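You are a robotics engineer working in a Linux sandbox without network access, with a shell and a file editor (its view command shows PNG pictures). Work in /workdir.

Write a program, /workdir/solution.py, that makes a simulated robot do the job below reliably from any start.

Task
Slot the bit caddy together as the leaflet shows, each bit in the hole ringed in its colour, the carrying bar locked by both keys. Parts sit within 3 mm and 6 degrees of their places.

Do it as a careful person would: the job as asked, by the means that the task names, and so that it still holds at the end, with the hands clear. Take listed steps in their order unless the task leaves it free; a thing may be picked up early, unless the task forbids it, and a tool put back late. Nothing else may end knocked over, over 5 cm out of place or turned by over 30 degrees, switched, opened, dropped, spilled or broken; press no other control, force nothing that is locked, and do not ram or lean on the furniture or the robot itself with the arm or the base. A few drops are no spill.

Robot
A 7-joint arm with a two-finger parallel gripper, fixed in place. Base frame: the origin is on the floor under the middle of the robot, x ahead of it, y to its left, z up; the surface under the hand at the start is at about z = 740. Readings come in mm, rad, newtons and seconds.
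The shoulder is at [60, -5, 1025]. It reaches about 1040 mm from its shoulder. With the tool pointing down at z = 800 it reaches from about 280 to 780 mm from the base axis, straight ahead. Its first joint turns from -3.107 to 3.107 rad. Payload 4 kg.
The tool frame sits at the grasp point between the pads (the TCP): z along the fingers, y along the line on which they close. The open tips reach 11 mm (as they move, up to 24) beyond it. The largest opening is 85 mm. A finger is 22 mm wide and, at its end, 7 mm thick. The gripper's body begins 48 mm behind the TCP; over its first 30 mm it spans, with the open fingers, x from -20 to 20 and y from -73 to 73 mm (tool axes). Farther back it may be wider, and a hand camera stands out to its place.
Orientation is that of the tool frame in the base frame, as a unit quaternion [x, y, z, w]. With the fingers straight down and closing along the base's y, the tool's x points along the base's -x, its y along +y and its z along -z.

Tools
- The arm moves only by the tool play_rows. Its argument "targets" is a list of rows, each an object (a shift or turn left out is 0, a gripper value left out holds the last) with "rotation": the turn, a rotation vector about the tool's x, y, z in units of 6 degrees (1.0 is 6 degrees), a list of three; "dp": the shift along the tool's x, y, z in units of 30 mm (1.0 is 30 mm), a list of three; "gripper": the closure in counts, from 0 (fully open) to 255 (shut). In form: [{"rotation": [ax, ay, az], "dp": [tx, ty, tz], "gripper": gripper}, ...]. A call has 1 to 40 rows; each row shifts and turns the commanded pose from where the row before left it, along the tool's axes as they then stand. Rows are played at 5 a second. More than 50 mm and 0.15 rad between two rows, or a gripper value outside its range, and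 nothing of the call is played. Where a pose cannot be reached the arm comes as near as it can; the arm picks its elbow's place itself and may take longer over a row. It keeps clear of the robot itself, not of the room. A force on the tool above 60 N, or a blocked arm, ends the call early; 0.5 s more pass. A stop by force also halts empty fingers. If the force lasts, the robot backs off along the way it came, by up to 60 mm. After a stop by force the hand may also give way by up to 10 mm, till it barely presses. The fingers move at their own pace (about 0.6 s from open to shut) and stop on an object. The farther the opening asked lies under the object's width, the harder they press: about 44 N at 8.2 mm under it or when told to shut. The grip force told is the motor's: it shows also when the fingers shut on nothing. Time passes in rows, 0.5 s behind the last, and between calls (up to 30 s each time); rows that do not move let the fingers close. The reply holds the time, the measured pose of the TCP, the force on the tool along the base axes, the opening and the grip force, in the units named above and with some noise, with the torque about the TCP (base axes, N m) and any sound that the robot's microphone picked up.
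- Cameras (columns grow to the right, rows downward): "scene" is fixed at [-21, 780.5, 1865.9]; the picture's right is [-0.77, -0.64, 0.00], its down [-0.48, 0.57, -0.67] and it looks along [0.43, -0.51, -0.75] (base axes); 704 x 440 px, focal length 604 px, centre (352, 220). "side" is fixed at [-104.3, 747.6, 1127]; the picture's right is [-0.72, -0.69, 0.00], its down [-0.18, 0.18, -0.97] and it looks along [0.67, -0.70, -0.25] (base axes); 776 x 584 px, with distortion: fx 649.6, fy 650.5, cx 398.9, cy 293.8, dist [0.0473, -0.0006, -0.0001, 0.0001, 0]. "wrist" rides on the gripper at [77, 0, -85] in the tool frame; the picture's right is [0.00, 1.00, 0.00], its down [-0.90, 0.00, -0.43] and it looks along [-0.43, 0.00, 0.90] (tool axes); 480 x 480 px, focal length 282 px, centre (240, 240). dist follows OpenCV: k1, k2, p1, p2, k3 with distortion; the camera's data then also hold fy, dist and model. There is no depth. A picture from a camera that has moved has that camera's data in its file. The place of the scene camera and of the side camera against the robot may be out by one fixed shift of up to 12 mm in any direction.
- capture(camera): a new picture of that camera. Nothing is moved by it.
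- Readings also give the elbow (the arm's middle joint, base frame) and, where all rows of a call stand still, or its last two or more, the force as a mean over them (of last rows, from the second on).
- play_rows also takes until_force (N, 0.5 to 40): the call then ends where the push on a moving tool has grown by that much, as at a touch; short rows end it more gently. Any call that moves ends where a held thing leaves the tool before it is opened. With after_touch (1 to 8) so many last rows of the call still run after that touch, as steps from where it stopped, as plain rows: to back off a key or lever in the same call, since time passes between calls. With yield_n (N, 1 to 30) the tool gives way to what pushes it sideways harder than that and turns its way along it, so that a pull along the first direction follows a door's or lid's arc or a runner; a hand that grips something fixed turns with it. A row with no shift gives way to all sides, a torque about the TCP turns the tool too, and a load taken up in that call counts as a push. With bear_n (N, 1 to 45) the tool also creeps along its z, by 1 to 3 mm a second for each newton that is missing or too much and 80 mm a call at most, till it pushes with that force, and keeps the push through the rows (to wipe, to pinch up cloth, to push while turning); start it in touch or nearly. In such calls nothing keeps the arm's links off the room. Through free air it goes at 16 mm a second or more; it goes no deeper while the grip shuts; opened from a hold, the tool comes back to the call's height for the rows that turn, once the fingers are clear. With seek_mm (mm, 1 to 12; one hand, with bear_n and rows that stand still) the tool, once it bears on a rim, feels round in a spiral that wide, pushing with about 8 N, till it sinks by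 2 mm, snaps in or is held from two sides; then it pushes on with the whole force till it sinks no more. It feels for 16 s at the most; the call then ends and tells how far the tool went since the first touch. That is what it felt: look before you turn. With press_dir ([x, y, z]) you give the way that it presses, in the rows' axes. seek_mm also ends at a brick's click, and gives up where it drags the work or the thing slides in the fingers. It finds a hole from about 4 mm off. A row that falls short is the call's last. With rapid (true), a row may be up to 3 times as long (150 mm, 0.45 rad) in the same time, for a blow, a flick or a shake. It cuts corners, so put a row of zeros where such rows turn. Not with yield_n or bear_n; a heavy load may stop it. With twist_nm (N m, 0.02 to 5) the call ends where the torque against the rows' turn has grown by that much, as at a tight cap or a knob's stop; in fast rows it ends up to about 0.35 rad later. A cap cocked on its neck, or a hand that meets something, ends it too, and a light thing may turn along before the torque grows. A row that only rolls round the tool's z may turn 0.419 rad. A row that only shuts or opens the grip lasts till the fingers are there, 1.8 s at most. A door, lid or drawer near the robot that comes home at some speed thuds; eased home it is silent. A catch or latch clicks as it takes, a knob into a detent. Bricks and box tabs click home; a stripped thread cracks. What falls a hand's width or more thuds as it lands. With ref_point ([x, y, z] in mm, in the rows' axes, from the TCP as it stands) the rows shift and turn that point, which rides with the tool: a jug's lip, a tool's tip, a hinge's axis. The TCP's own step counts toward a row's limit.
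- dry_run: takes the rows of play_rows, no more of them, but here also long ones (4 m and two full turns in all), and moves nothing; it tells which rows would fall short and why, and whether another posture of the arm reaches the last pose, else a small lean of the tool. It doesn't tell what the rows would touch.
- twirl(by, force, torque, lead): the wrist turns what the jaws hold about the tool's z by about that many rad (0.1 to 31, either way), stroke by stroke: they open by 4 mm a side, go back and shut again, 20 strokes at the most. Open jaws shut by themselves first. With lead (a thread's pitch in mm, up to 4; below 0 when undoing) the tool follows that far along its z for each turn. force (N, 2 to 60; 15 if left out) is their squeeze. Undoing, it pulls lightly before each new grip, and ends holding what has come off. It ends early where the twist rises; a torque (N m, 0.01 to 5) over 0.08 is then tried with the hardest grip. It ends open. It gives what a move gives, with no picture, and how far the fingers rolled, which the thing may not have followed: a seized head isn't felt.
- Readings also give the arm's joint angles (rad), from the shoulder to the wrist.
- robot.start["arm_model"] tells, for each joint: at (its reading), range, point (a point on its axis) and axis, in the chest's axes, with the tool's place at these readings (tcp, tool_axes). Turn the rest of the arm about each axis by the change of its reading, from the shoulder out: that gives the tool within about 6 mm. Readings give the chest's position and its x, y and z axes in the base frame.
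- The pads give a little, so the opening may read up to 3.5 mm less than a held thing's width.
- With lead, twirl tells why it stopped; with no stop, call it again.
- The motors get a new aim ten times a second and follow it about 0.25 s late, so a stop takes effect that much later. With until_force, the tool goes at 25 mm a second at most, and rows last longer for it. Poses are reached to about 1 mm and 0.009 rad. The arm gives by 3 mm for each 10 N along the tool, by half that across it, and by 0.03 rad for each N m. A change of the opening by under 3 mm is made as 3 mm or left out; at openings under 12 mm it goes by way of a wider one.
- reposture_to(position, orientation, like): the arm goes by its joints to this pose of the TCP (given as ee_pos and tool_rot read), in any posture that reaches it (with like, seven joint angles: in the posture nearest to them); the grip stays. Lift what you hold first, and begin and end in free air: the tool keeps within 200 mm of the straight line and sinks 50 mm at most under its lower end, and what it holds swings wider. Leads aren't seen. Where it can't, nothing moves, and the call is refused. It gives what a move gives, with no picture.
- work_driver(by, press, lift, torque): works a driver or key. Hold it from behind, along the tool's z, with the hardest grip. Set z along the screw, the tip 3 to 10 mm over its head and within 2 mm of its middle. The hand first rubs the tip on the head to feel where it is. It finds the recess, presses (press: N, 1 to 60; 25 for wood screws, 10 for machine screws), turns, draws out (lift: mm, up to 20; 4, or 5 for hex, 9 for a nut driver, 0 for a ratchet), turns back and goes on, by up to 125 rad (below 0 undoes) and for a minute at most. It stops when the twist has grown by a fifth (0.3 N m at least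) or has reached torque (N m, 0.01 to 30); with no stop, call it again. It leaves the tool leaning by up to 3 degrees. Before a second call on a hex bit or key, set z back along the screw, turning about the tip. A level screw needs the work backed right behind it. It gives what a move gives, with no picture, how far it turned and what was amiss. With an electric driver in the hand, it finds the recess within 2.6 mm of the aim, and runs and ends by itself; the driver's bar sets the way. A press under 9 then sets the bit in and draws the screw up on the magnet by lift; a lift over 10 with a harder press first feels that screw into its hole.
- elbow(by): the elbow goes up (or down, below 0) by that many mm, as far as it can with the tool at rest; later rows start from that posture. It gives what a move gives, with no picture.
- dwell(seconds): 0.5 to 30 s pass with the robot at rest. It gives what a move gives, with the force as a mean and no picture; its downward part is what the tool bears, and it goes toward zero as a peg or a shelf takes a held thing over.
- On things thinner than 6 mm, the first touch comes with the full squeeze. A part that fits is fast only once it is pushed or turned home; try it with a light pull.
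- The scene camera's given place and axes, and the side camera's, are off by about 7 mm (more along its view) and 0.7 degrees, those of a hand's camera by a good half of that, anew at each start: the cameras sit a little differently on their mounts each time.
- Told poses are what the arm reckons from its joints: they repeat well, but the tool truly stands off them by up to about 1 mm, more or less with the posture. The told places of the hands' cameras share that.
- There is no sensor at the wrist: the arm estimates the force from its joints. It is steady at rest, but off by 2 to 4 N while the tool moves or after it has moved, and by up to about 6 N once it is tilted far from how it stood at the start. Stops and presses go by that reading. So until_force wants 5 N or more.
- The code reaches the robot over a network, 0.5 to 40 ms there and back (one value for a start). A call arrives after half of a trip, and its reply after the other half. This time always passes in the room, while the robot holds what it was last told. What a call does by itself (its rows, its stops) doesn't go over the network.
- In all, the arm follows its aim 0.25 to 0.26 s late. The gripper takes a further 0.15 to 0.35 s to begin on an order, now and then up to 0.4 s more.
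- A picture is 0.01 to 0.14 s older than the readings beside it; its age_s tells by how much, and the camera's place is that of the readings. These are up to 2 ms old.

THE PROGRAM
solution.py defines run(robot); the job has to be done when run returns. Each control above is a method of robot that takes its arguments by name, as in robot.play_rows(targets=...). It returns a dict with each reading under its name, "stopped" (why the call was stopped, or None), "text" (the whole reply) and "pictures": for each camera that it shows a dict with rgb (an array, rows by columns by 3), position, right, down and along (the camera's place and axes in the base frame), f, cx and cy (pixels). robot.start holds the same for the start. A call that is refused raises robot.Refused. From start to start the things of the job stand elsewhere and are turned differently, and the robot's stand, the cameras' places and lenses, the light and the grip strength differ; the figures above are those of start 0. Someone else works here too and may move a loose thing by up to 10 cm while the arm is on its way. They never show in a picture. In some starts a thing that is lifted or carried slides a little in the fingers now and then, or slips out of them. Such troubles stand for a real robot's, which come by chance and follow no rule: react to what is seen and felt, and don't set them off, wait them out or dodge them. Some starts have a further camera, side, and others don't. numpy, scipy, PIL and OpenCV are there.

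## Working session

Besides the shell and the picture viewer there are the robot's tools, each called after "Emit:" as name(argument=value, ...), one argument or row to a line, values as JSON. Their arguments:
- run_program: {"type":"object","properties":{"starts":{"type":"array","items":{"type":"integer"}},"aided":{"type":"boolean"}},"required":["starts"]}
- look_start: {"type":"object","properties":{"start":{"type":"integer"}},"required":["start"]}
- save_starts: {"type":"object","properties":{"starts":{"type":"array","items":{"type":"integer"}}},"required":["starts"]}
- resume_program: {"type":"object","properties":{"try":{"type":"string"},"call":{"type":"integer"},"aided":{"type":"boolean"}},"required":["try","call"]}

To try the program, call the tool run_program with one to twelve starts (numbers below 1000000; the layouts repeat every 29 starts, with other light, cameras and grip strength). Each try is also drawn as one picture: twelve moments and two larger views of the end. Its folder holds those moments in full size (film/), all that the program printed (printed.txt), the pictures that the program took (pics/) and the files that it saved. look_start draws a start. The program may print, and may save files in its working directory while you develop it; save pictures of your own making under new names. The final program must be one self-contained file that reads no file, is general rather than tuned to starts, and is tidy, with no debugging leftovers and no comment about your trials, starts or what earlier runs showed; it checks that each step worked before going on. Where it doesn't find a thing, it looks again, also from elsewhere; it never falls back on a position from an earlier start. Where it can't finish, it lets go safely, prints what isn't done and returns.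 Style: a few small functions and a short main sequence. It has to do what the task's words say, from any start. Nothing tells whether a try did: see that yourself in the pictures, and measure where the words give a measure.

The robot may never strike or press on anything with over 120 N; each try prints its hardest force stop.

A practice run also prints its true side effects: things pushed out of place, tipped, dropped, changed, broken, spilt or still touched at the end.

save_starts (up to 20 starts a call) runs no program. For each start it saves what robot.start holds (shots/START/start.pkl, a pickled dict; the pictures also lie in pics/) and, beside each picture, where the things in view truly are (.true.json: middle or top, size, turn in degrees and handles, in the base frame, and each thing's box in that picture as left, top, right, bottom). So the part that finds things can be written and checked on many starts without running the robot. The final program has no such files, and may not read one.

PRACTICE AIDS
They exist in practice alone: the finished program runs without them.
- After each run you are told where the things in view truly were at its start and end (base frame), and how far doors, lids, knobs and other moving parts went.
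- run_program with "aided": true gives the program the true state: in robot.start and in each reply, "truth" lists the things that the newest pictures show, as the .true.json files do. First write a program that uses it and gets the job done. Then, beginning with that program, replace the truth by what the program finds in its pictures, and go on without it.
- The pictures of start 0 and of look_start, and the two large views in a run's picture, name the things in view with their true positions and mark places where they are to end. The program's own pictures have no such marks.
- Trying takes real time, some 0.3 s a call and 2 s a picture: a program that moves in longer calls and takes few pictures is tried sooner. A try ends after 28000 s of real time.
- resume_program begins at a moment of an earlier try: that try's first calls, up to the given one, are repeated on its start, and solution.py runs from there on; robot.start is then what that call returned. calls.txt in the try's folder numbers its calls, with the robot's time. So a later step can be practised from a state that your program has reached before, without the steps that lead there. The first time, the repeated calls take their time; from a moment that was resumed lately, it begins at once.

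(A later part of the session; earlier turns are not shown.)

```bash
cd /workdir && ls && wc -l src/*.py dev/*.py && cat build.sh
```

```text
__pycache__
build.sh
dev
pics
runs
shots
solution.py
src
start0
tab.py
   150 src/00_geometry.py
   116 src/10_kit.py
    59 src/15_parts.py
   257 src/20_view.py
   115 src/30_arm.py
    86 src/35_plan.py
   170 src/40_job.py
    57 dev/ba0.py
    40 dev/base.py
   953 dev/core.py
    29 dev/diag.py
    36 dev/findkit.py
    17 dev/held.py
    48 dev/hooks.py
    53 dev/motion.py
    50 dev/off.py
    25 dev/ortho.py
    30 dev/shapefit.py
    16 dev/sheet.py
    11 dev/sim.py
    11 dev/surv.py
    57 dev/t1.py
    61 dev/t2.py
    14 dev/test_bits.py
    24 dev/test_loose.py
    19 dev/test_plan.py
    20 dev/test_plan2.py
    13 dev/truth.py
    66 dev/vis0.py
  2603 total
#!/bin/bash
cd /workdir
if [ "$1" = final ]; then cat src/*.py > solution.py; else cat src/*.py dev/hooks.py ${1:+dev/$1.py} > solution.py; fi
cat src/*.py > dev/core.py
python -m py_compile solution.py && wc -l solution.py
```

```bash
cd /workdir && cat src/00_geometry.py src/10_kit.py src/15_parts.py
```

```text
"""Slots the bit caddy together as the leaflet shows.

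Poses are 4x4 matrices in the base plate's frame (mm): origin in the middle of its top,
u (x) across it towards the leaflet, v (y) along it towards the green and white rings, z up.
"""
from collections import namedtuple
from functools import cached_property, lru_cache
from heapq import heappop, heappush
from itertools import count, product

import cv2
import numpy as np
from numpy.linalg import inv, norm
from scipy.ndimage import map_coordinates
from scipy.spatial import ConvexHull
from scipy.spatial.transform import Rotation


class Trouble(Exception):
    """A step did not work."""


# ---------------------------------------------------------------- geometry

UP = np.array([0., 0., 1.])


def pose(shift=(0, 0, 0), turn=(0, 0, 0)):
    """A pose from a shift and a rotation vector in degrees."""
    T = np.eye(4)
    T[:3, :3] = cv2.Rodrigues(np.radians(np.array(turn, float)))[0]
    T[:3, 3] = shift
    return T


def poses(shifts, turns):
    T = np.tile(np.eye(4), (len(turns), 1, 1))
    T[:, :3, :3], T[:, :3, 3] = Rotation.from_rotvec(turns, degrees=True).as_matrix(), shifts
    return T


def at(u=0, v=0, z=0, yaw=0):
    return pose((u, v, z), (0, 0, yaw))


def moved(T, shift):
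    return pose(shift) @ T


def backed(hand, distance):
    return hand @ pose(-distance * UP)


def apply(T, points):
    """Points carried by a pose, or by each of a stack of poses."""
    return points @ np.swapaxes(T[..., :3, :3], -1, -2) + (T[:3, 3] if T.ndim == 2 else T[:, None, :3, 3])


def turn_of(T):
    return Rotation.from_matrix(T[:3, :3]).as_rotvec(degrees=True)


def unit(a):
    return a / np.maximum(norm(a, axis=-1, keepdims=True), 1e-9)


def swing(a, b):
    """The shortest turn that takes direction a to direction b."""
    return unit(np.cross(a, b)) * np.degrees(np.arccos(np.clip(b @ a, -1, 1)))[..., None]


def hand_at(place, heading=0, lean=0):
    """The hand with its camera towards the heading, leaning so that the camera is uppermost."""
    return at(*place, heading) @ pose(turn=(0, -lean, 0)) @ np.diag([1., -1., -1., 1.])


def box(x, y, z):
    return np.array(list(product(x, y, z)), float)


def ring(radius, z=0, centre=(0, 0), n=12):
    a = np.arange(n) * 2 * np.pi / n
    return np.c_[centre[0] + radius * np.cos(a), centre[1] + radius * np.sin(a), z + 0 * a]


def rectangle(half_x, half_y, z=0, centre=(0, 0)):
    return box((-half_x, half_x), (-half_y, half_y), (z,))[[0, 1, 3, 2]] + (*centre, 0)


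def rod(radius, z0, z1):
    return np.vstack([ring(radius, z0), ring(radius, z1)])


def loop(corners):
    """The sides of a polygon, as pairs of points."""
    return list(zip(corners, np.roll(corners, -1, axis=0)))


def along(lines, step):
    """Points spread over some lines, and the line's direction at each."""
    points, ways = [np.zeros((0, 3))], [np.zeros((0, 3))]
    for a, b in lines:
        n = max(1, round(norm(b - a) / step))
        points.append(a + np.outer((np.arange(n) + .5) / n, b - a))
        ways.append(np.tile(unit(b - a), (n, 1)))
    return np.vstack(points), np.vstack(ways)


class Shape:
    """Convex solids, which hide and collide, and the edges that show in a picture."""

    def __init__(self, solids, lines=(), step=4):
        self.corners = np.vstack(solids)
        self.planes, struts = [], []
        for solid in solids:
            hull = ConvexHull(solid)
            self.planes.append(np.unique(hull.equations.round(4), axis=0))
            struts += {tuple(sorted(map(tuple, side))) for face in solid[hull.simplices] for side in loop(face)}
        points = np.vstack([self.corners, along(np.array(struts), 7)[0]])
        self.skin = points[np.unique((points / 5).round(), axis=0, return_index=True)[1]]
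        self.lines = along(lines, step)

    def edges(self, eye):
        return self.lines

    def distance(self, points):
        return np.min([(points @ p[:, :3].T + p[:, 3]).max(-1) for p in self.planes], axis=0)

    def hides(self, points, eye, margin):
        hidden = np.zeros(len(points), bool)
        lens = 1 - 30 / norm(eye - points, axis=1)
        for p in self.planes:
            outside = points @ p[:, :3].T + p[:, 3] - margin
            rate = (eye - points) @ p[:, :3].T + 1e-9
            enter = np.where(rate < 0, -outside / rate, 0).max(1)
            leave = np.where(rate > 0, -outside / rate, 1).min(1)
            hidden |= np.maximum(enter, 0) < np.minimum(leave, lens)
        return hidden


class Thing:
    def __init__(self, name, shape, place=np.eye(4)):
        self.name, self.shape, self.pose = name, shape, place

    def distance(self, points):
        return self.shape.distance(apply(inv(self.pose), points))

    def hides(self, points, eye, margin):
        back = inv(self.pose)
        return self.shape.hides(apply(back, points), apply(back, eye), margin)


# ---------------------------------------------------------------- the kit and the hand

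MAT, TABLE, MAT_SIZE = -24, -36, np.array([158, 460])
SHANK, CONE, HEAD, BIT_LENGTH = 4, 66, 73, 87     # a bit's shank radius, and heights over its foot
# In the leaflet's order: head radius, ring on the plate, paint.
BITS = {
    'black': (17.5, (28, -84), (.25, .27, .31)),
    'purple': (15, (28, -28), (.53, .36, .82)),
    'blue': (13, (28, 28), (.27, .44, .86)),
    'green': (11, (28, 84), (.23, .53, .35)),
    'red': (10, (-28, -84), (.72, .31, .33)),
    'orange': (9, (-28, -28), (.97, .55, .33)),
    'yellow': (7.5, (-28, 28), (.92, .80, .33)),
    'white': (6, (-28, 84), (.88, .93, 1.02)),
}
RING_RADIUS = 16.8
# Like the paints, against the colour of the plate.
BACKDROPS = {'mat': (.41, .51, .49), 'shaded mat': (.22, .27, .26), 'bench': (.79, .68, .54),
             'block': (.88, .72, .48), 'key': (.62, .46, .39), 'plate': (1, 1, 1)}


def notch(x, z, bottom):
    """A notch's outline at x, in an edge at height z that is walked with the board on the left."""
    side = 1 if bottom > z else -1
    lip = z + 1.5 * side
    return [(x - 6.25 * side, z), (x - 4.75 * side, lip), (x - 4.75 * side, bottom),
            (x + 4.75 * side, bottom), (x + 4.75 * side, lip), (x + 6.25 * side, z)]


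def board(half, solids, holes=(), step=3):
    """A 9 mm board from the right half of its outline (x, z), walked from the bottom up."""
    half = [p for p in half if p[0] > 0]
    outline = half + [(-x, z) for x, z in reversed(half)]
    lines = []
    for corners in (outline, *holes):
        front, back = (np.array([(x, y, z) for x, z in corners], float) for y in (-4.5, 4.5))
        lines += loop(front) + loop(back) + [(a, b) for a, b in zip(front, back)]
    return Shape([np.array([(s * x, y, z) for x, z in solid for s in (-1, 1) for y in (-4.5, 4.5)])
                  for solid in solids], lines, step)


TENON = [(30, 0), (30, 20)]
NECK = [(39, 60), (25, 134), (14, 148)]
GABLE = board(TENON + [(75, 20), (75, 60)] + notch(56, 60, 40) + NECK, [TENON, [(75, 20), (75, 60)], NECK],
              [[(-10.4, 110.5), (10.4, 110.5), (10.4, 129.5), (-10.4, 129.5)]])
TENONED_RAIL = board(TENON + [(106.5, 20), (106.5, 60)] + notch(56, 60, 40) + notch(0, 60, 40),
                     [TENON, [(106.5, 20), (106.5, 60)]])
SIDE_RAIL = board(notch(112, 0, 20) + [(135, 0), (135, 40)] + notch(56, 40, 20) + notch(0, 40, 20),
                  [[(135, 0), (135, 40)]])
DIVIDER = board(notch(0, 0, 20) + notch(56, 0, 20) + [(75, 0), (75, 40)], [[(75, 0), (75, 40)]])
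KEY_STEM, KEY_HEAD = [(4, 0), (4, 28.5)], [(13, 28.5), (13, 40.5), (10, 43.5)]
KEY = board(KEY_STEM + KEY_HEAD, [KEY_STEM, KEY_HEAD], step=2)
BAR = Shape([box((-145, 145), (-10, 10), (0, 18))],
            loop(rectangle(145, 10, 18)) + loop(rectangle(145, 10, 0))
            + [side for x in (-122, 122) for side in loop(rectangle(5, 4.35, 18, (x, 0)))])
PLATE = Shape([box((-75, 75), (-135, 135), (MAT, 0))],
              [side for name, bit in BITS.items() if name != 'white'
               for side in loop(ring(RING_RADIUS, 0, bit[1], 32))]
              + loop(rectangle(75, 135)) + loop(rectangle(4.75, 30.25))
              + [side for v in (-112, 112) for side in loop(rectangle(30.25, 4.75, 0, (0, v)))], 6)
BLOCK_HOLES = box((-35, 35), (-93, -31, 31, 93), (0,))
BLOCK = Shape([box((-55, 55), (-120, 120), (0, 24))],
              loop(rectangle(55, 120, 24)) + [side for hole in BLOCK_HOLES for side in loop(ring(4.6, 24, hole, 16))], 6)
BENCH = Shape([box((-185, 330), (-800, 500), (-80, TABLE)),
               box((-160, 158), (-460, 460), (-80, MAT)),
               box((330, 400), (-800, 500), (-80, 800)),
               np.array([(u, v, z) for u, z in ((165, TABLE), (270, 255), (330, 255), (330, TABLE))
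                         for v in (-212, 212)], float),
               box((-91, 91), (-148, 148), (MAT, -12)),
               box((-122, -88), (-339, -231), (MAT, -8))])


class BitShape(Shape):
    """A boring bit along z, its foot at the origin: shank, cone and head."""

    def __init__(self, radius):
        self.radius, self.neck = radius, .45 * radius + 2.5
        self.pieces = [(SHANK, 0, SHANK, CONE), (SHANK + .5, CONE, self.neck, HEAD),
                       (radius, HEAD, radius, BIT_LENGTH)]
        super().__init__([np.vstack([ring(r0, z0), ring(r1, z1)]) for r0, z0, r1, z1 in self.pieces])

    def edges(self, eye):
        lines = loop(ring(SHANK, 0, n=16)) + loop(ring(self.radius, HEAD, n=32))
        lines += loop(ring(self.radius, BIT_LENGTH, n=32))
        for r0, z0, r1, z1 in self.pieces:
            spread = np.arccos(min(r0 / (norm(eye[:2]) + 1e-9), 1))
            for a in np.arctan2(eye[1], eye[0]) + np.array([-spread, spread]):
                lines.append([np.array([r * np.cos(a), r * np.sin(a), z]) for r, z in ((r0, z0), (r1, z1))])
        return along(lines, 2.5)


@lru_cache(None)
def hand_shape(opening):
    """The gripper with its linkage at this opening, its cameras and the wrist, in the tool's frame."""
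    def link(half_x, *joints, pad=6):
        return np.array([(x, y + dy, z + dz) for x in (-half_x, half_x) for y, z in joints
                         for dy, dz, _ in ring(pad, n=6)])
    face = opening / 2
    angle = np.arccos((face - 5.7) / 57.5)
    inner = np.array([face + 7.5, -77.5 + 57.5 * np.sin(angle)])
    outer, tip = inner + (18, -6.5), inner[1] + 44.5
    knuckle = (30.6, -83.5) + 31.7 * np.array([np.cos(angle - .99), np.sin(angle - .99)])
    finger = [np.vstack([box((-11, 11), (face, face + 7), (tip,)),
                         box((-11, 11), (face, face + 12), (tip - 8, tip - 38))]),
              link(13.5, inner, outer), link(13.5, outer, knuckle + (6, -10)),
              link(13.5, knuckle, (30.6, -83.5)), link(19.5, inner, (13.2, -77.5))]
    palm = np.vstack([box((-18, 18), (-20, 20), (-64,)), box((-28, 28), (-43, 43), (-88, -104))])
    return Shape(finger + [f * (1, -1, 1) for f in finger]
                 + [palm, rod(40, -260, -102), rod(50, -350, -260), box((64, 102), (-14, 14), (-118, -86)),
                    box((-62, -35), (-16, 16), (-122, -84)), box((30, 70), (-47, 47), (-168, -142))])


def reach_of_tips(opening):
    return hand_shape(opening).corners[:, 2].max()


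# ---------------------------------------------------------------- the parts, their grips and their seats

# The hand's pose in the part's frame, its opening before it shuts, the width held, and how awkward it is.
Grip = namedtuple('Grip', 'hand opening width cost')
# A part's pose, the way it goes in, how far before that pose it meets an opening, how awkward it is,
# and the turn with which it comes down.
Seat = namedtuple('Seat', 'pose way depth cost twist', defaults=(-UP, 20, 0, 0))


class Part(Thing):
    def __init__(self, name, shape, grips, seats, spins=(0, 180)):
        super().__init__(name, shape, None)
        self.grips, self.seats, self.spins = grips, seats, spins
        self.home = False


def board_part(name, shape, height, goal, twist=0):
    grips = [Grip(hand_at((x, 0, height), 0, lean), 21, 9, abs(x) / 20 + abs(lean - 5) / 12)
             for x in ((0,) if shape is GABLE else (0, -22, -28, -35, 22, 28)) for lean in range(-30, 41, 10)]
    return Part(name, shape, grips, [Seat(goal, twist=twist)])


def bit_part(name):
    radius, place = BITS[name][:2]
    grips = [Grip(hand_at((0, 0, 80), 0, lean) @ pose(-(reach_of_tips(round(2 * radius)) - 8) * UP),
                  2 * radius + 12, 2 * radius, abs(lean) / 10) for lean in range(-30, 41, 10)]
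    return Part(name, BitShape(radius), grips, [Seat(at(*place, -20))], range(0, 360, 15))


def side_grips(bit):
    """Grips on a bit that does not stand: across its head or shank, or on the rim of its head's two faces."""
    radius, grips = bit.shape.radius, []
    for height, width, cost in ((80, 2 * radius, 0), (52, 8, 1), (38, 8, 1.5), (20, 8, 3)):
        for lean, side, beyond in product(range(45, 136, 15), (1, -1), (10, 6, 3.5, 1, -1.5)):
            sin, cos = np.sin(np.radians(lean)), np.cos(np.radians(lean))
            if beyond * sin + 11 * abs(cos) > 3.3:
                hand = hand_at((0, 0, height - 8 * cos * (beyond < 3)), 0, side * lean)
                grips.append(Grip(backed(hand, reach_of_tips(round(width)) - beyond), width + 8, width,
                                  cost + abs(lean - 60) / 30 + (10 - beyond) ** 2 / 20))
    for heading, offset in product((90, -90), (0, 5, -5)):
        hand = hand_at((0, offset, bit.shape.neck + .6 + reach_of_tips(14)), heading)
        grips.append(Grip(pose(80 * UP, (0, 90, 0)) @ hand, 22, 14, 7))
    return grips


def kit_parts():
    """The loose parts in the leaflet's order."""
    parts = [board_part('gable', GABLE, 124, at(0, v, -20)) for v in (-112, 112)]
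    parts += [board_part('tenoned rail', TENONED_RAIL, 64, at(0, 0, -20, 90), 25)]
    parts += [board_part('side rail', SIDE_RAIL, 43, at(u, 0, 0, 90)) for u in (-56, 56)]
    parts += [board_part('divider', DIVIDER, 44, at(0, v, 0)) for v in (-56, 0, 56)]
    parts += [bit_part(name) for name in BITS]
    parts += [Part('bar', BAR, [Grip(hand_at((-135, 0, 22), 180, lean), 34, 20, abs(lean) / 5) for lean in (0, -15)],
                   [Seat(at(0, 0, 91, 90), np.array([0., side, 0]), 261.5, 2 - 2 * side) for side in (1, -1)])]
    parts += [Part('key', KEY, [Grip(hand_at((0, 8, 50), 90, lean), 40, 26, abs(lean) / 5) for lean in (0, -15, -30)],
                   [Seat(at(0, v, 80), -UP, 28.5)]) for v in (122, -122)]
    return parts
```

```bash
cd /workdir && cat src/20_view.py src/30_arm.py
```

```text
# ---------------------------------------------------------------- pictures

EDGE = .03      # the change of tone in one pixel that makes half an edge
MIX = np.array([[1.5, 0, .3], [-1.5, -1, .3], [0, 1, .3]])


def tones_of(rgb):
    """Red against green, blue against green, and brightness, as logarithms."""
    return np.log(rgb) @ MIX


class View:
    """A picture of the wrist camera, with the pose and opening of the hand that took it."""

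    def __init__(self, picture, hand, opening):
        self.rgb = picture['rgb'].astype('f4') + 10
        self.tones, self.maps = tones_of(self.rgb).astype('f4'), {}
        self.focal, self.middle = picture['f'], np.array([picture['cx'], picture['cy']]) - .5
        left, _, right = np.linalg.svd(np.array([picture[k] for k in ('right', 'down', 'along')]).T)
        self.told = pose(picture['position'])
        self.told[:3, :3] = left @ right
        self.camera = self.told
        self.hand = Thing('hand', hand_shape(round(opening)), hand)

    @property
    def eye(self):
        return self.camera[:3, 3]

    def pixels(self, points):
        q = (points - self.eye) @ self.camera[:3, :3]
        return q[..., :2] / np.maximum(q[..., 2:], 1) * self.focal + self.middle

    def colours(self, pixels):
        return np.stack([map_coordinates(self.rgb[..., c], [pixels[..., 1], pixels[..., 0]], order=1, mode='nearest')
                         for c in range(3)], -1)

    def shows(self, points, others=()):
        seen = (abs(self.pixels(points) - self.middle) < self.middle - 8).all(-1)
        for other in (self.hand, *others):
            seen &= ~other.hides(points, self.eye, 1 if other is self.hand else -.3)
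        return seen

    def visible(self, thing, others=()):
        """The visible edge points of a thing and the edges' directions, in its own frame."""
        eye = apply(inv(thing.pose), self.eye)
        points, ways = thing.shape.edges(eye)
        seen = ~thing.shape.hides(points, eye, -.3)
        seen &= self.shows(apply(thing.pose, points), [other for other in others if other is not thing])
        return points[seen], ways[seen]

    def outline(self, thing, others=()):
        """The visible edge points of a thing, in its own frame, and their normals in the picture."""
        points, ways = self.visible(thing, others)
        step = self.pixels(apply(thing.pose, points + .1 * ways)) - self.pixels(apply(thing.pose, points))
        return points, unit(step[:, ::-1] * (1, -1))

    @cached_property
    def clear(self):
        """Where the hand is not in the picture."""
        cells = np.moveaxis(np.mgrid[2:480:4, 2:480:4][::-1], 0, -1).reshape(-1, 2)
        far = apply(self.camera, 300 * np.c_[(cells - self.middle) / self.focal, np.ones(len(cells))])
        return np.kron(self.shows(far).reshape(120, 120), np.ones((4, 4), 'f4'))

    def sample(self, image, pixels, *layer):
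        x, y = np.moveaxis(pixels.round().astype(int).clip(0, 479), -1, 0)
        return image[(*layer, y, x)]

    @cached_property
    def ridges(self):
        """For eight directions, thin lines from 0 to 1 where the colour changes that way."""
        tones = cv2.GaussianBlur(self.tones, (0, 0), .8)
        dx, dy = (cv2.Sobel(tones, -1, *d, scale=1 / 8) for d in ((1, 0), (0, 1)))
        layers = []
        for a in np.arange(8) * np.pi / 8:
            across = norm(dx * np.cos(a) + dy * np.sin(a), axis=-1)
            strength = (across - 1.2 * norm(dy * np.cos(a) - dx * np.sin(a), axis=-1)).clip(0)
            step = np.rint([np.sin(a), np.cos(a)]).astype(int)
            peak = (across >= np.roll(across, step, (0, 1))) & (across >= np.roll(across, -step, (0, 1)))
            layers.append((peak * strength ** 2 / (strength ** 2 + EDGE ** 2)).astype('f4'))
        return layers

    def edginess(self, points, ways, blur):
        """How much edge the picture has, within blur pixels, at these points and in these directions."""
        if blur not in self.maps:
            self.maps[blur] = np.array([cv2.GaussianBlur(cv2.dilate(layer, np.ones((int(2 * blur) | 1,) * 2)),
                                                         (0, 0), .7 * blur) for layer in self.ridges]) * self.clear
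        pixels = self.pixels(points)
        step = self.pixels(points + ways) - pixels
        return self.sample(self.maps[blur], pixels, np.rint(np.arctan2(-step[..., 0], step[..., 1]) * 8 / np.pi)
                           .astype(int) % 8)

    def match(self, pixels, normals, reach):
        """The best edge within reach along each normal, and whether there is one."""
        offsets = np.arange(-reach - .75, reach + .76, .25)
        profile = self.colours(pixels[:, None] + offsets[:, None] * normals[:, None])
        profile = profile / profile.mean(1, keepdims=True) @ MIX
        slope, offsets = norm(profile[:, 4:] - profile[:, :-4], axis=-1), offsets[2:-2]
        peak = np.pad((slope[:, 1:-1] >= slope[:, 2:]) & (slope[:, 1:-1] >= slope[:, :-2]), ((0, 0), (1, 1)))
        merit = peak * slope ** 2 / (slope ** 2 + 4 * EDGE ** 2) * np.exp(-.5 * (offsets / reach) ** 2)
        best = merit.argmax(1)
        top = slope[np.arange(len(best)), best]
        weight = (slope - .7 * top[:, None]).clip(0, .3 * top[:, None]) * (abs(offsets - offsets[best, None]) < 1.1)
        offset = weight @ offsets / (weight.sum(1) + 1e-9)
        return pixels + offset[:, None] * normals, (merit.max(1, initial=0) > 0) & (top > .8 * EDGE)


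def adjust(views, thing, others, put, spread, reaches, guess=0):
    """Fits a thing's edges to the pictures; put(x) sets the poses from the unknowns x, which
    have this spread around zero. Returns the share of the edge points that lie on an edge."""
    spread = np.array(spread, float)
    x = np.zeros(len(spread)) + guess
    for reach in reaches:
        put(x * spread)
        marks = []
        for view in views:
            points, normals = view.outline(thing, others)
            marks.append((view, points, normals, *view.match(view.pixels(apply(thing.pose, points)), normals, reach)))
        strong = np.concatenate([mark[-1] for mark in marks])

        def misses(x):
            put(x * spread)
            return np.concatenate([((view.pixels(apply(thing.pose, points)) - found) * normals).sum(1)
                                   for view, points, normals, found, _ in marks])

        miss = misses(x)
        slopes = np.array([(misses(x + 1e-3 * e) - miss) / 1e-3 for e in np.eye(len(x))]).T
        step = np.zeros(len(x))
        for scale in np.geomspace(reach, .2 * reach, 6):
            weight = strong / (1 + ((miss + slopes @ step) / scale) ** 2) / (.5 * reach) ** 2
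            step = np.linalg.solve((slopes.T * weight) @ slopes + np.eye(len(x)), -(slopes.T * weight) @ miss - x)
        x = x + step
    return np.sum(strong & (abs(misses(x)) < .8)) / max(len(strong), 20)


def likeness(views, thing, others, places, blur):
    """For each of some poses near a thing's own, the share of its edges that the pictures show."""
    total, count = np.zeros(len(places)), 0
    for view in views:
        points, ways = view.visible(thing, others)
        thin = slice(None, None, 1 + len(points) // 150)
        a, b = apply(places, points[thin]), apply(places, (points + ways)[thin])
        total += view.edginess(a, b - a, blur).sum(1)
        count += a.shape[1]
    return total / max(count, 20)


def fit(views, thing, others, spread, pivot=(0, 0, 0)):
    """Refines a thing's pose; spread holds the shifts (mm) and turns (degrees, about the pivot) to
    expect in its frame. Returns the share of its edges that the pictures show."""
    start, spread = thing.pose @ pose(pivot), np.array(spread, float)
    back, random = pose(-np.array(pivot)), np.random.default_rng(0)
    crowd = random.normal(size=(500, 6))
    for blur in (2.5, 2.5, 1.2, 1.2, 1.2):
        places = start @ poses(*np.hsplit(crowd * spread, 2)) @ back
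        merit = likeness(views, thing, others, places, blur) - .003 * (crowd ** 2 @ (spread > 0))
        elite = crowd[np.argsort(-merit)[:15]]
        crowd = np.vstack([elite, elite[random.integers(15, size=400)]
                           + .6 * (elite.std(0) + .03) * random.normal(size=(400, 6))])

    def put(x):
        thing.pose = start @ pose(x[:3], x[3:]) @ back
    return adjust(views, thing, others, put, spread, (2, 1.5, 1.5), elite[0])


def paint_share(view, white, name):
    """For each pixel, how surely it shows the paint of this bit."""
    tones = cv2.GaussianBlur(view.tones, (0, 0), .8) - white
    paints = {key: bit[2] for key, bit in BITS.items()} | BACKDROPS
    odds = {}
    for key, paint in paints.items():
        tone = tones_of(np.array(paint))
        width = np.r_[[.1 + .22 * norm(tone[:2])] * 2, .4]
        odds[key] = np.exp(-.5 * (((tones - tone) / width) ** 2).sum(-1))
    return (odds[name] / (sum(odds.values()) + .02) * view.clear).astype('f4')


def spot_heads(views, white, bit, others, points):
    """The likeliest of some points for a bit's head, by its paint, best first."""
    total, count = np.zeros(len(points)), np.zeros(len(points))
    for view in views:
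        size = bit.shape.radius * view.focal / (view.eye[2] - 10)
        share = paint_share(view, white, bit.name)
        blob = cv2.GaussianBlur(share, (0, 0), .5 * size) - cv2.GaussianBlur(share, (0, 0), 2 * size)
        pixels = view.pixels(points)
        total += view.sample(blob * view.clear, pixels)
        count += view.sample(view.clear, pixels)
    score = total / (count + 1.5)
    points, score = points[score > .04], score[score > .04]
    free = np.min([other.distance(points) for other in others], axis=0) > 4
    points, score, heads = points[free], score[free], []
    while len(points) and len(heads) < 3:
        heads.append((points[score.argmax()], score.max()))
        far = norm(points - heads[-1][0], axis=1) > 40
        points, score = points[far], score[far]
    return heads


def shank_ways(views, head, others):
    """Directions from a bit's foot to its head that show a shank and rest it on something, best first."""
    n = np.arange(6000) + .5
    up, round_ = 1 - 1.5 * n / len(n), n * np.pi * (3 - 5 ** .5)
    ways = np.c_[np.sqrt(1 - up ** 2) * np.cos(round_), np.sqrt(1 - up ** 2) * np.sin(round_), up]
    spine = head - np.arange(16, 77, 4)[:, None] * ways[:, None]
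    gap = np.min([other.distance(spine) for other in others], axis=0).min(1) - SHANK
    ways, spine = ways[abs(gap) < 5], spine[abs(gap) < 5]
    total = np.zeros(len(ways))
    for view in views:
        side = SHANK * unit(np.cross(ways[:, None], view.eye - spine))
        total += np.sqrt(np.prod([view.edginess(spine + s, ways[:, None], 2.5) for s in (side, -side)], 0)).mean(1)
    best = []
    for way in ways[np.argsort(-total)]:
        if len(best) < 3 and all(way @ other < .97 for other in best):
            best.append(way)
    return best


def spot_bit(views, white, bit, others, points):
    """Looks for a bit with its head at one of the points; sets its pose and returns how well it fits."""
    others = [other for other in others if other is not bit]
    middle, found = (HEAD + BIT_LENGTH) / 2 * UP, [(0, bit.pose)]
    for head, paint in spot_heads(views, white, bit, others, points):
        for way in [UP] * bool(head[2] > 30) + shank_ways(views, head, others):
            bit.pose = pose(head, swing(UP, way)) @ pose(-middle)
            support = fit(views, bit, others, (2, 2, 2, 2.5, 2.5, 0), middle)
            found.append((support * min(1, 4 * paint), bit.pose))
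    support, bit.pose = max(found, key=lambda f: f[0])
    return support


def spot_plate(picture, height):
    """The likeness of the best match to the plate's rings in any camera's picture, and its base pose."""
    cell = 4.
    x, y = np.meshgrid(np.arange(-200, 1000, cell), np.arange(-900, 900, cell))
    axes = np.array([picture[k] for k in ('right', 'down', 'along')]).T
    q = (np.dstack([x, y, 0 * x + height]) - picture['position']) @ axes
    pixels = (q[..., :2] / np.maximum(q[..., 2:], 1) * picture['f'] + (picture['cx'], picture['cy'])).astype('f4')
    top = cv2.remap(picture['rgb'], pixels[..., 0], pixels[..., 1], cv2.INTER_LINEAR).astype('f4')
    top = np.log(cv2.GaussianBlur(top, (0, 0), .8) + 8)
    a, b = np.meshgrid(*[np.arange(-30, 31) * cell] * 2)
    best = (-1, None)
    for yaw in range(0, 360, 5):
        patch = apply(at(yaw=-yaw), np.dstack([a, b, 0 * a]))[..., :2]
        inside = (abs(patch) < (62, 104)).all(-1).astype('f4')
        pattern = np.zeros(a.shape + (3,), 'f4')
        for _, centre, paint in BITS.values():
            pattern[norm(patch - centre, axis=-1) < RING_RADIUS] = np.log(paint)
        pattern = (pattern - pattern[inside > 0].mean(0)) * inside[..., None]
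        overlap = sum(cv2.filter2D(top[..., c], -1, pattern[..., c]) for c in range(3)) / norm(pattern)
        scatter = (cv2.filter2D((top ** 2).sum(-1), -1, inside)
                   - (cv2.filter2D(top, -1, inside) ** 2).sum(-1) / inside.sum())
        score = overlap / np.sqrt(scatter.clip(0) + 20)
        i = np.unravel_index(score.argmax(), score.shape)
        if score[i] > best[0]:
            best = (score[i], at(x[i], y[i], height, yaw))
    return best


# ---------------------------------------------------------------- the arm

SHOULDER, HAND_LENGTH, STRETCH = np.array([60., -5., 1025.]), 309, 722
CAMERA = np.array([77., 0., -85.])


class Arm:
    """The robot, moved and read in the plate's frame."""

    def __init__(self, robot):
        self.robot = robot
        self.base = np.eye(4)      # the robot's base
        self.mount = np.eye(4)     # the wrist camera against its told pose
        self.read(robot.start)
        self.aim = self.pose       # the commanded pose
        self.opening = self.width

    def read(self, reply):
        hand = pose(reply['ee_pos'], Rotation.from_quat(reply['tool_rot']).as_rotvec(degrees=True))
        self.pose, self.width, self.reply = self.base @ hand, reply['width'], reply

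    def rebase(self, origin):
        """From now on, poses count from this origin."""
        self.base, self.pose, self.aim = (inv(origin) @ T for T in (self.base, self.pose, self.aim))

    def overreach(self, hand):
        return norm(apply(hand, -HAND_LENGTH * UP) - apply(self.base, SHOULDER)) - STRETCH

    def drawn_in(self, hand):
        """The pose, shifted towards the robot as far as it takes to reach it."""
        while self.overreach(hand) > 5:
            inward = apply(self.base, SHOULDER) - apply(hand, -HAND_LENGTH * UP)
            hand = moved(hand, 2 * unit(inward * (1, 1, 0)))
        return hand

    def split(self, hand):
        """A pose as place, lean, heading and the heading's bearing from the shoulder; the last joint
        keeps in range while the heading stays within half a turn of that bearing."""
        lean = swing(-UP, hand[:3, 2])
        level = pose(turn=-lean) @ hand
        out = hand[:3, 3] - apply(self.base, SHOULDER)
        bearing, heading = np.degrees(np.arctan2([out[1], level[1, 0]], [out[0], level[0, 0]]))
        return np.r_[hand[:3, 3], lean[:2], bearing + (heading - bearing + 180) % 360 - 180, bearing]

    def strain(self, hand):
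        """How awkward a pose is for the arm."""
        reach, (*_, heading, bearing) = self.overreach(hand), self.split(hand)
        if not -450 < reach < 0:
            return np.inf
        return (max(reach + 40, 0) / 25) ** 2 + (max(-350 - reach, 0) / 50) ** 2 + (abs(heading - bearing) / 125) ** 6

    def between(self, start, end, step):
        """Poses on the straight way."""
        a, b = self.split(start)[:6], self.split(end)[:6]
        n = int(np.ceil(max(norm((b - a)[:3]) / step, norm((b - a)[3:]) / min(7.5, step), 1)))
        return [pose(s[:3], (*s[3:5], 0)) @ hand_at((0, 0, 0), s[5]) for s in np.linspace(a, b, n + 1)[1:]]

    def play(self, way, opening=None, **options):
        """Plays one row for each pose; tells whether all were played without a stop."""
        for i in range(0, len(way), 40):
            chain = [self.aim] + way[i:i + 40]
            rows = [{'dp': list(T[:3, 3] / 30), 'rotation': list(turn_of(T) / 6)}
                    for T in (inv(a) @ b for a, b in zip(chain, chain[1:]))]
            if opening is not None:
                self.opening = opening
                rows[0]['gripper'] = int(np.clip(round((85.3 - opening) * 3), 0, 255))
            self.read(self.robot.play_rows(targets=rows, **options))
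            self.aim = chain[-1]
            if self.reply['stopped'] or norm((self.pose - self.aim)[:3, 3]) > 8:
                self.aim = self.stop_on(chain)
                return False
        return True

    def stop_on(self, chain):
        """The commanded pose after an early end: on the rows' line, as far as the hand got."""
        stops = []
        for a, b in zip(chain, chain[1:]):
            line, step = (b - a)[:3, 3], inv(a) @ b
            share = np.clip((self.pose - a)[:3, 3] @ line / (line @ line + 1e-9), 0, 1)
            stops.append(a @ pose(share * step[:3, 3], share * turn_of(step)))
        stop = min(stops, key=lambda T: norm((T - self.pose)[:3, 3]) + norm(turn_of(inv(T) @ self.pose)))
        return stop if norm((stop - self.pose)[:3, 3]) < 4 else self.pose

    def go(self, *goals, step=45, **options):
        """Moves through the goals in straight lines, pausing at each corner."""
        way = []
        for goal in goals:
            way += way[-1:] + self.between(way[-1] if way else self.aim, goal, step)
        return self.play([self.drawn_in(T) for T in way], **options)

    def grip(self, opening):
        self.play([self.aim] * 2, opening)

    def unwind(self):
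        """Rolls the hand to the middle of its last joint's range."""
        roll = np.degrees(self.reply['joint angles'][6])
        self.play([self.aim @ at(yaw=a) for a in np.linspace(0, roll, 10)], opening=85)

    def trim(self):
        """In free air, lets the commanded pose follow a lasting offset of the measured one."""
        error = inv(self.aim) @ self.pose
        self.aim = self.aim @ pose(.3 * error[:3, 3], .3 * turn_of(error))

    def look(self):
        view = View(self.robot.capture(camera='wrist')['pictures']['wrist'], self.pose, self.width)
        view.told = self.base @ view.told
        view.camera = view.told @ self.mount
        return view


def eye_at(place, heading=0, lean=25):
    """The hand's pose that puts its camera at this place; at a lean of 25 it looks straight down."""
    return hand_at(place, heading, lean) @ pose(-CAMERA)
```

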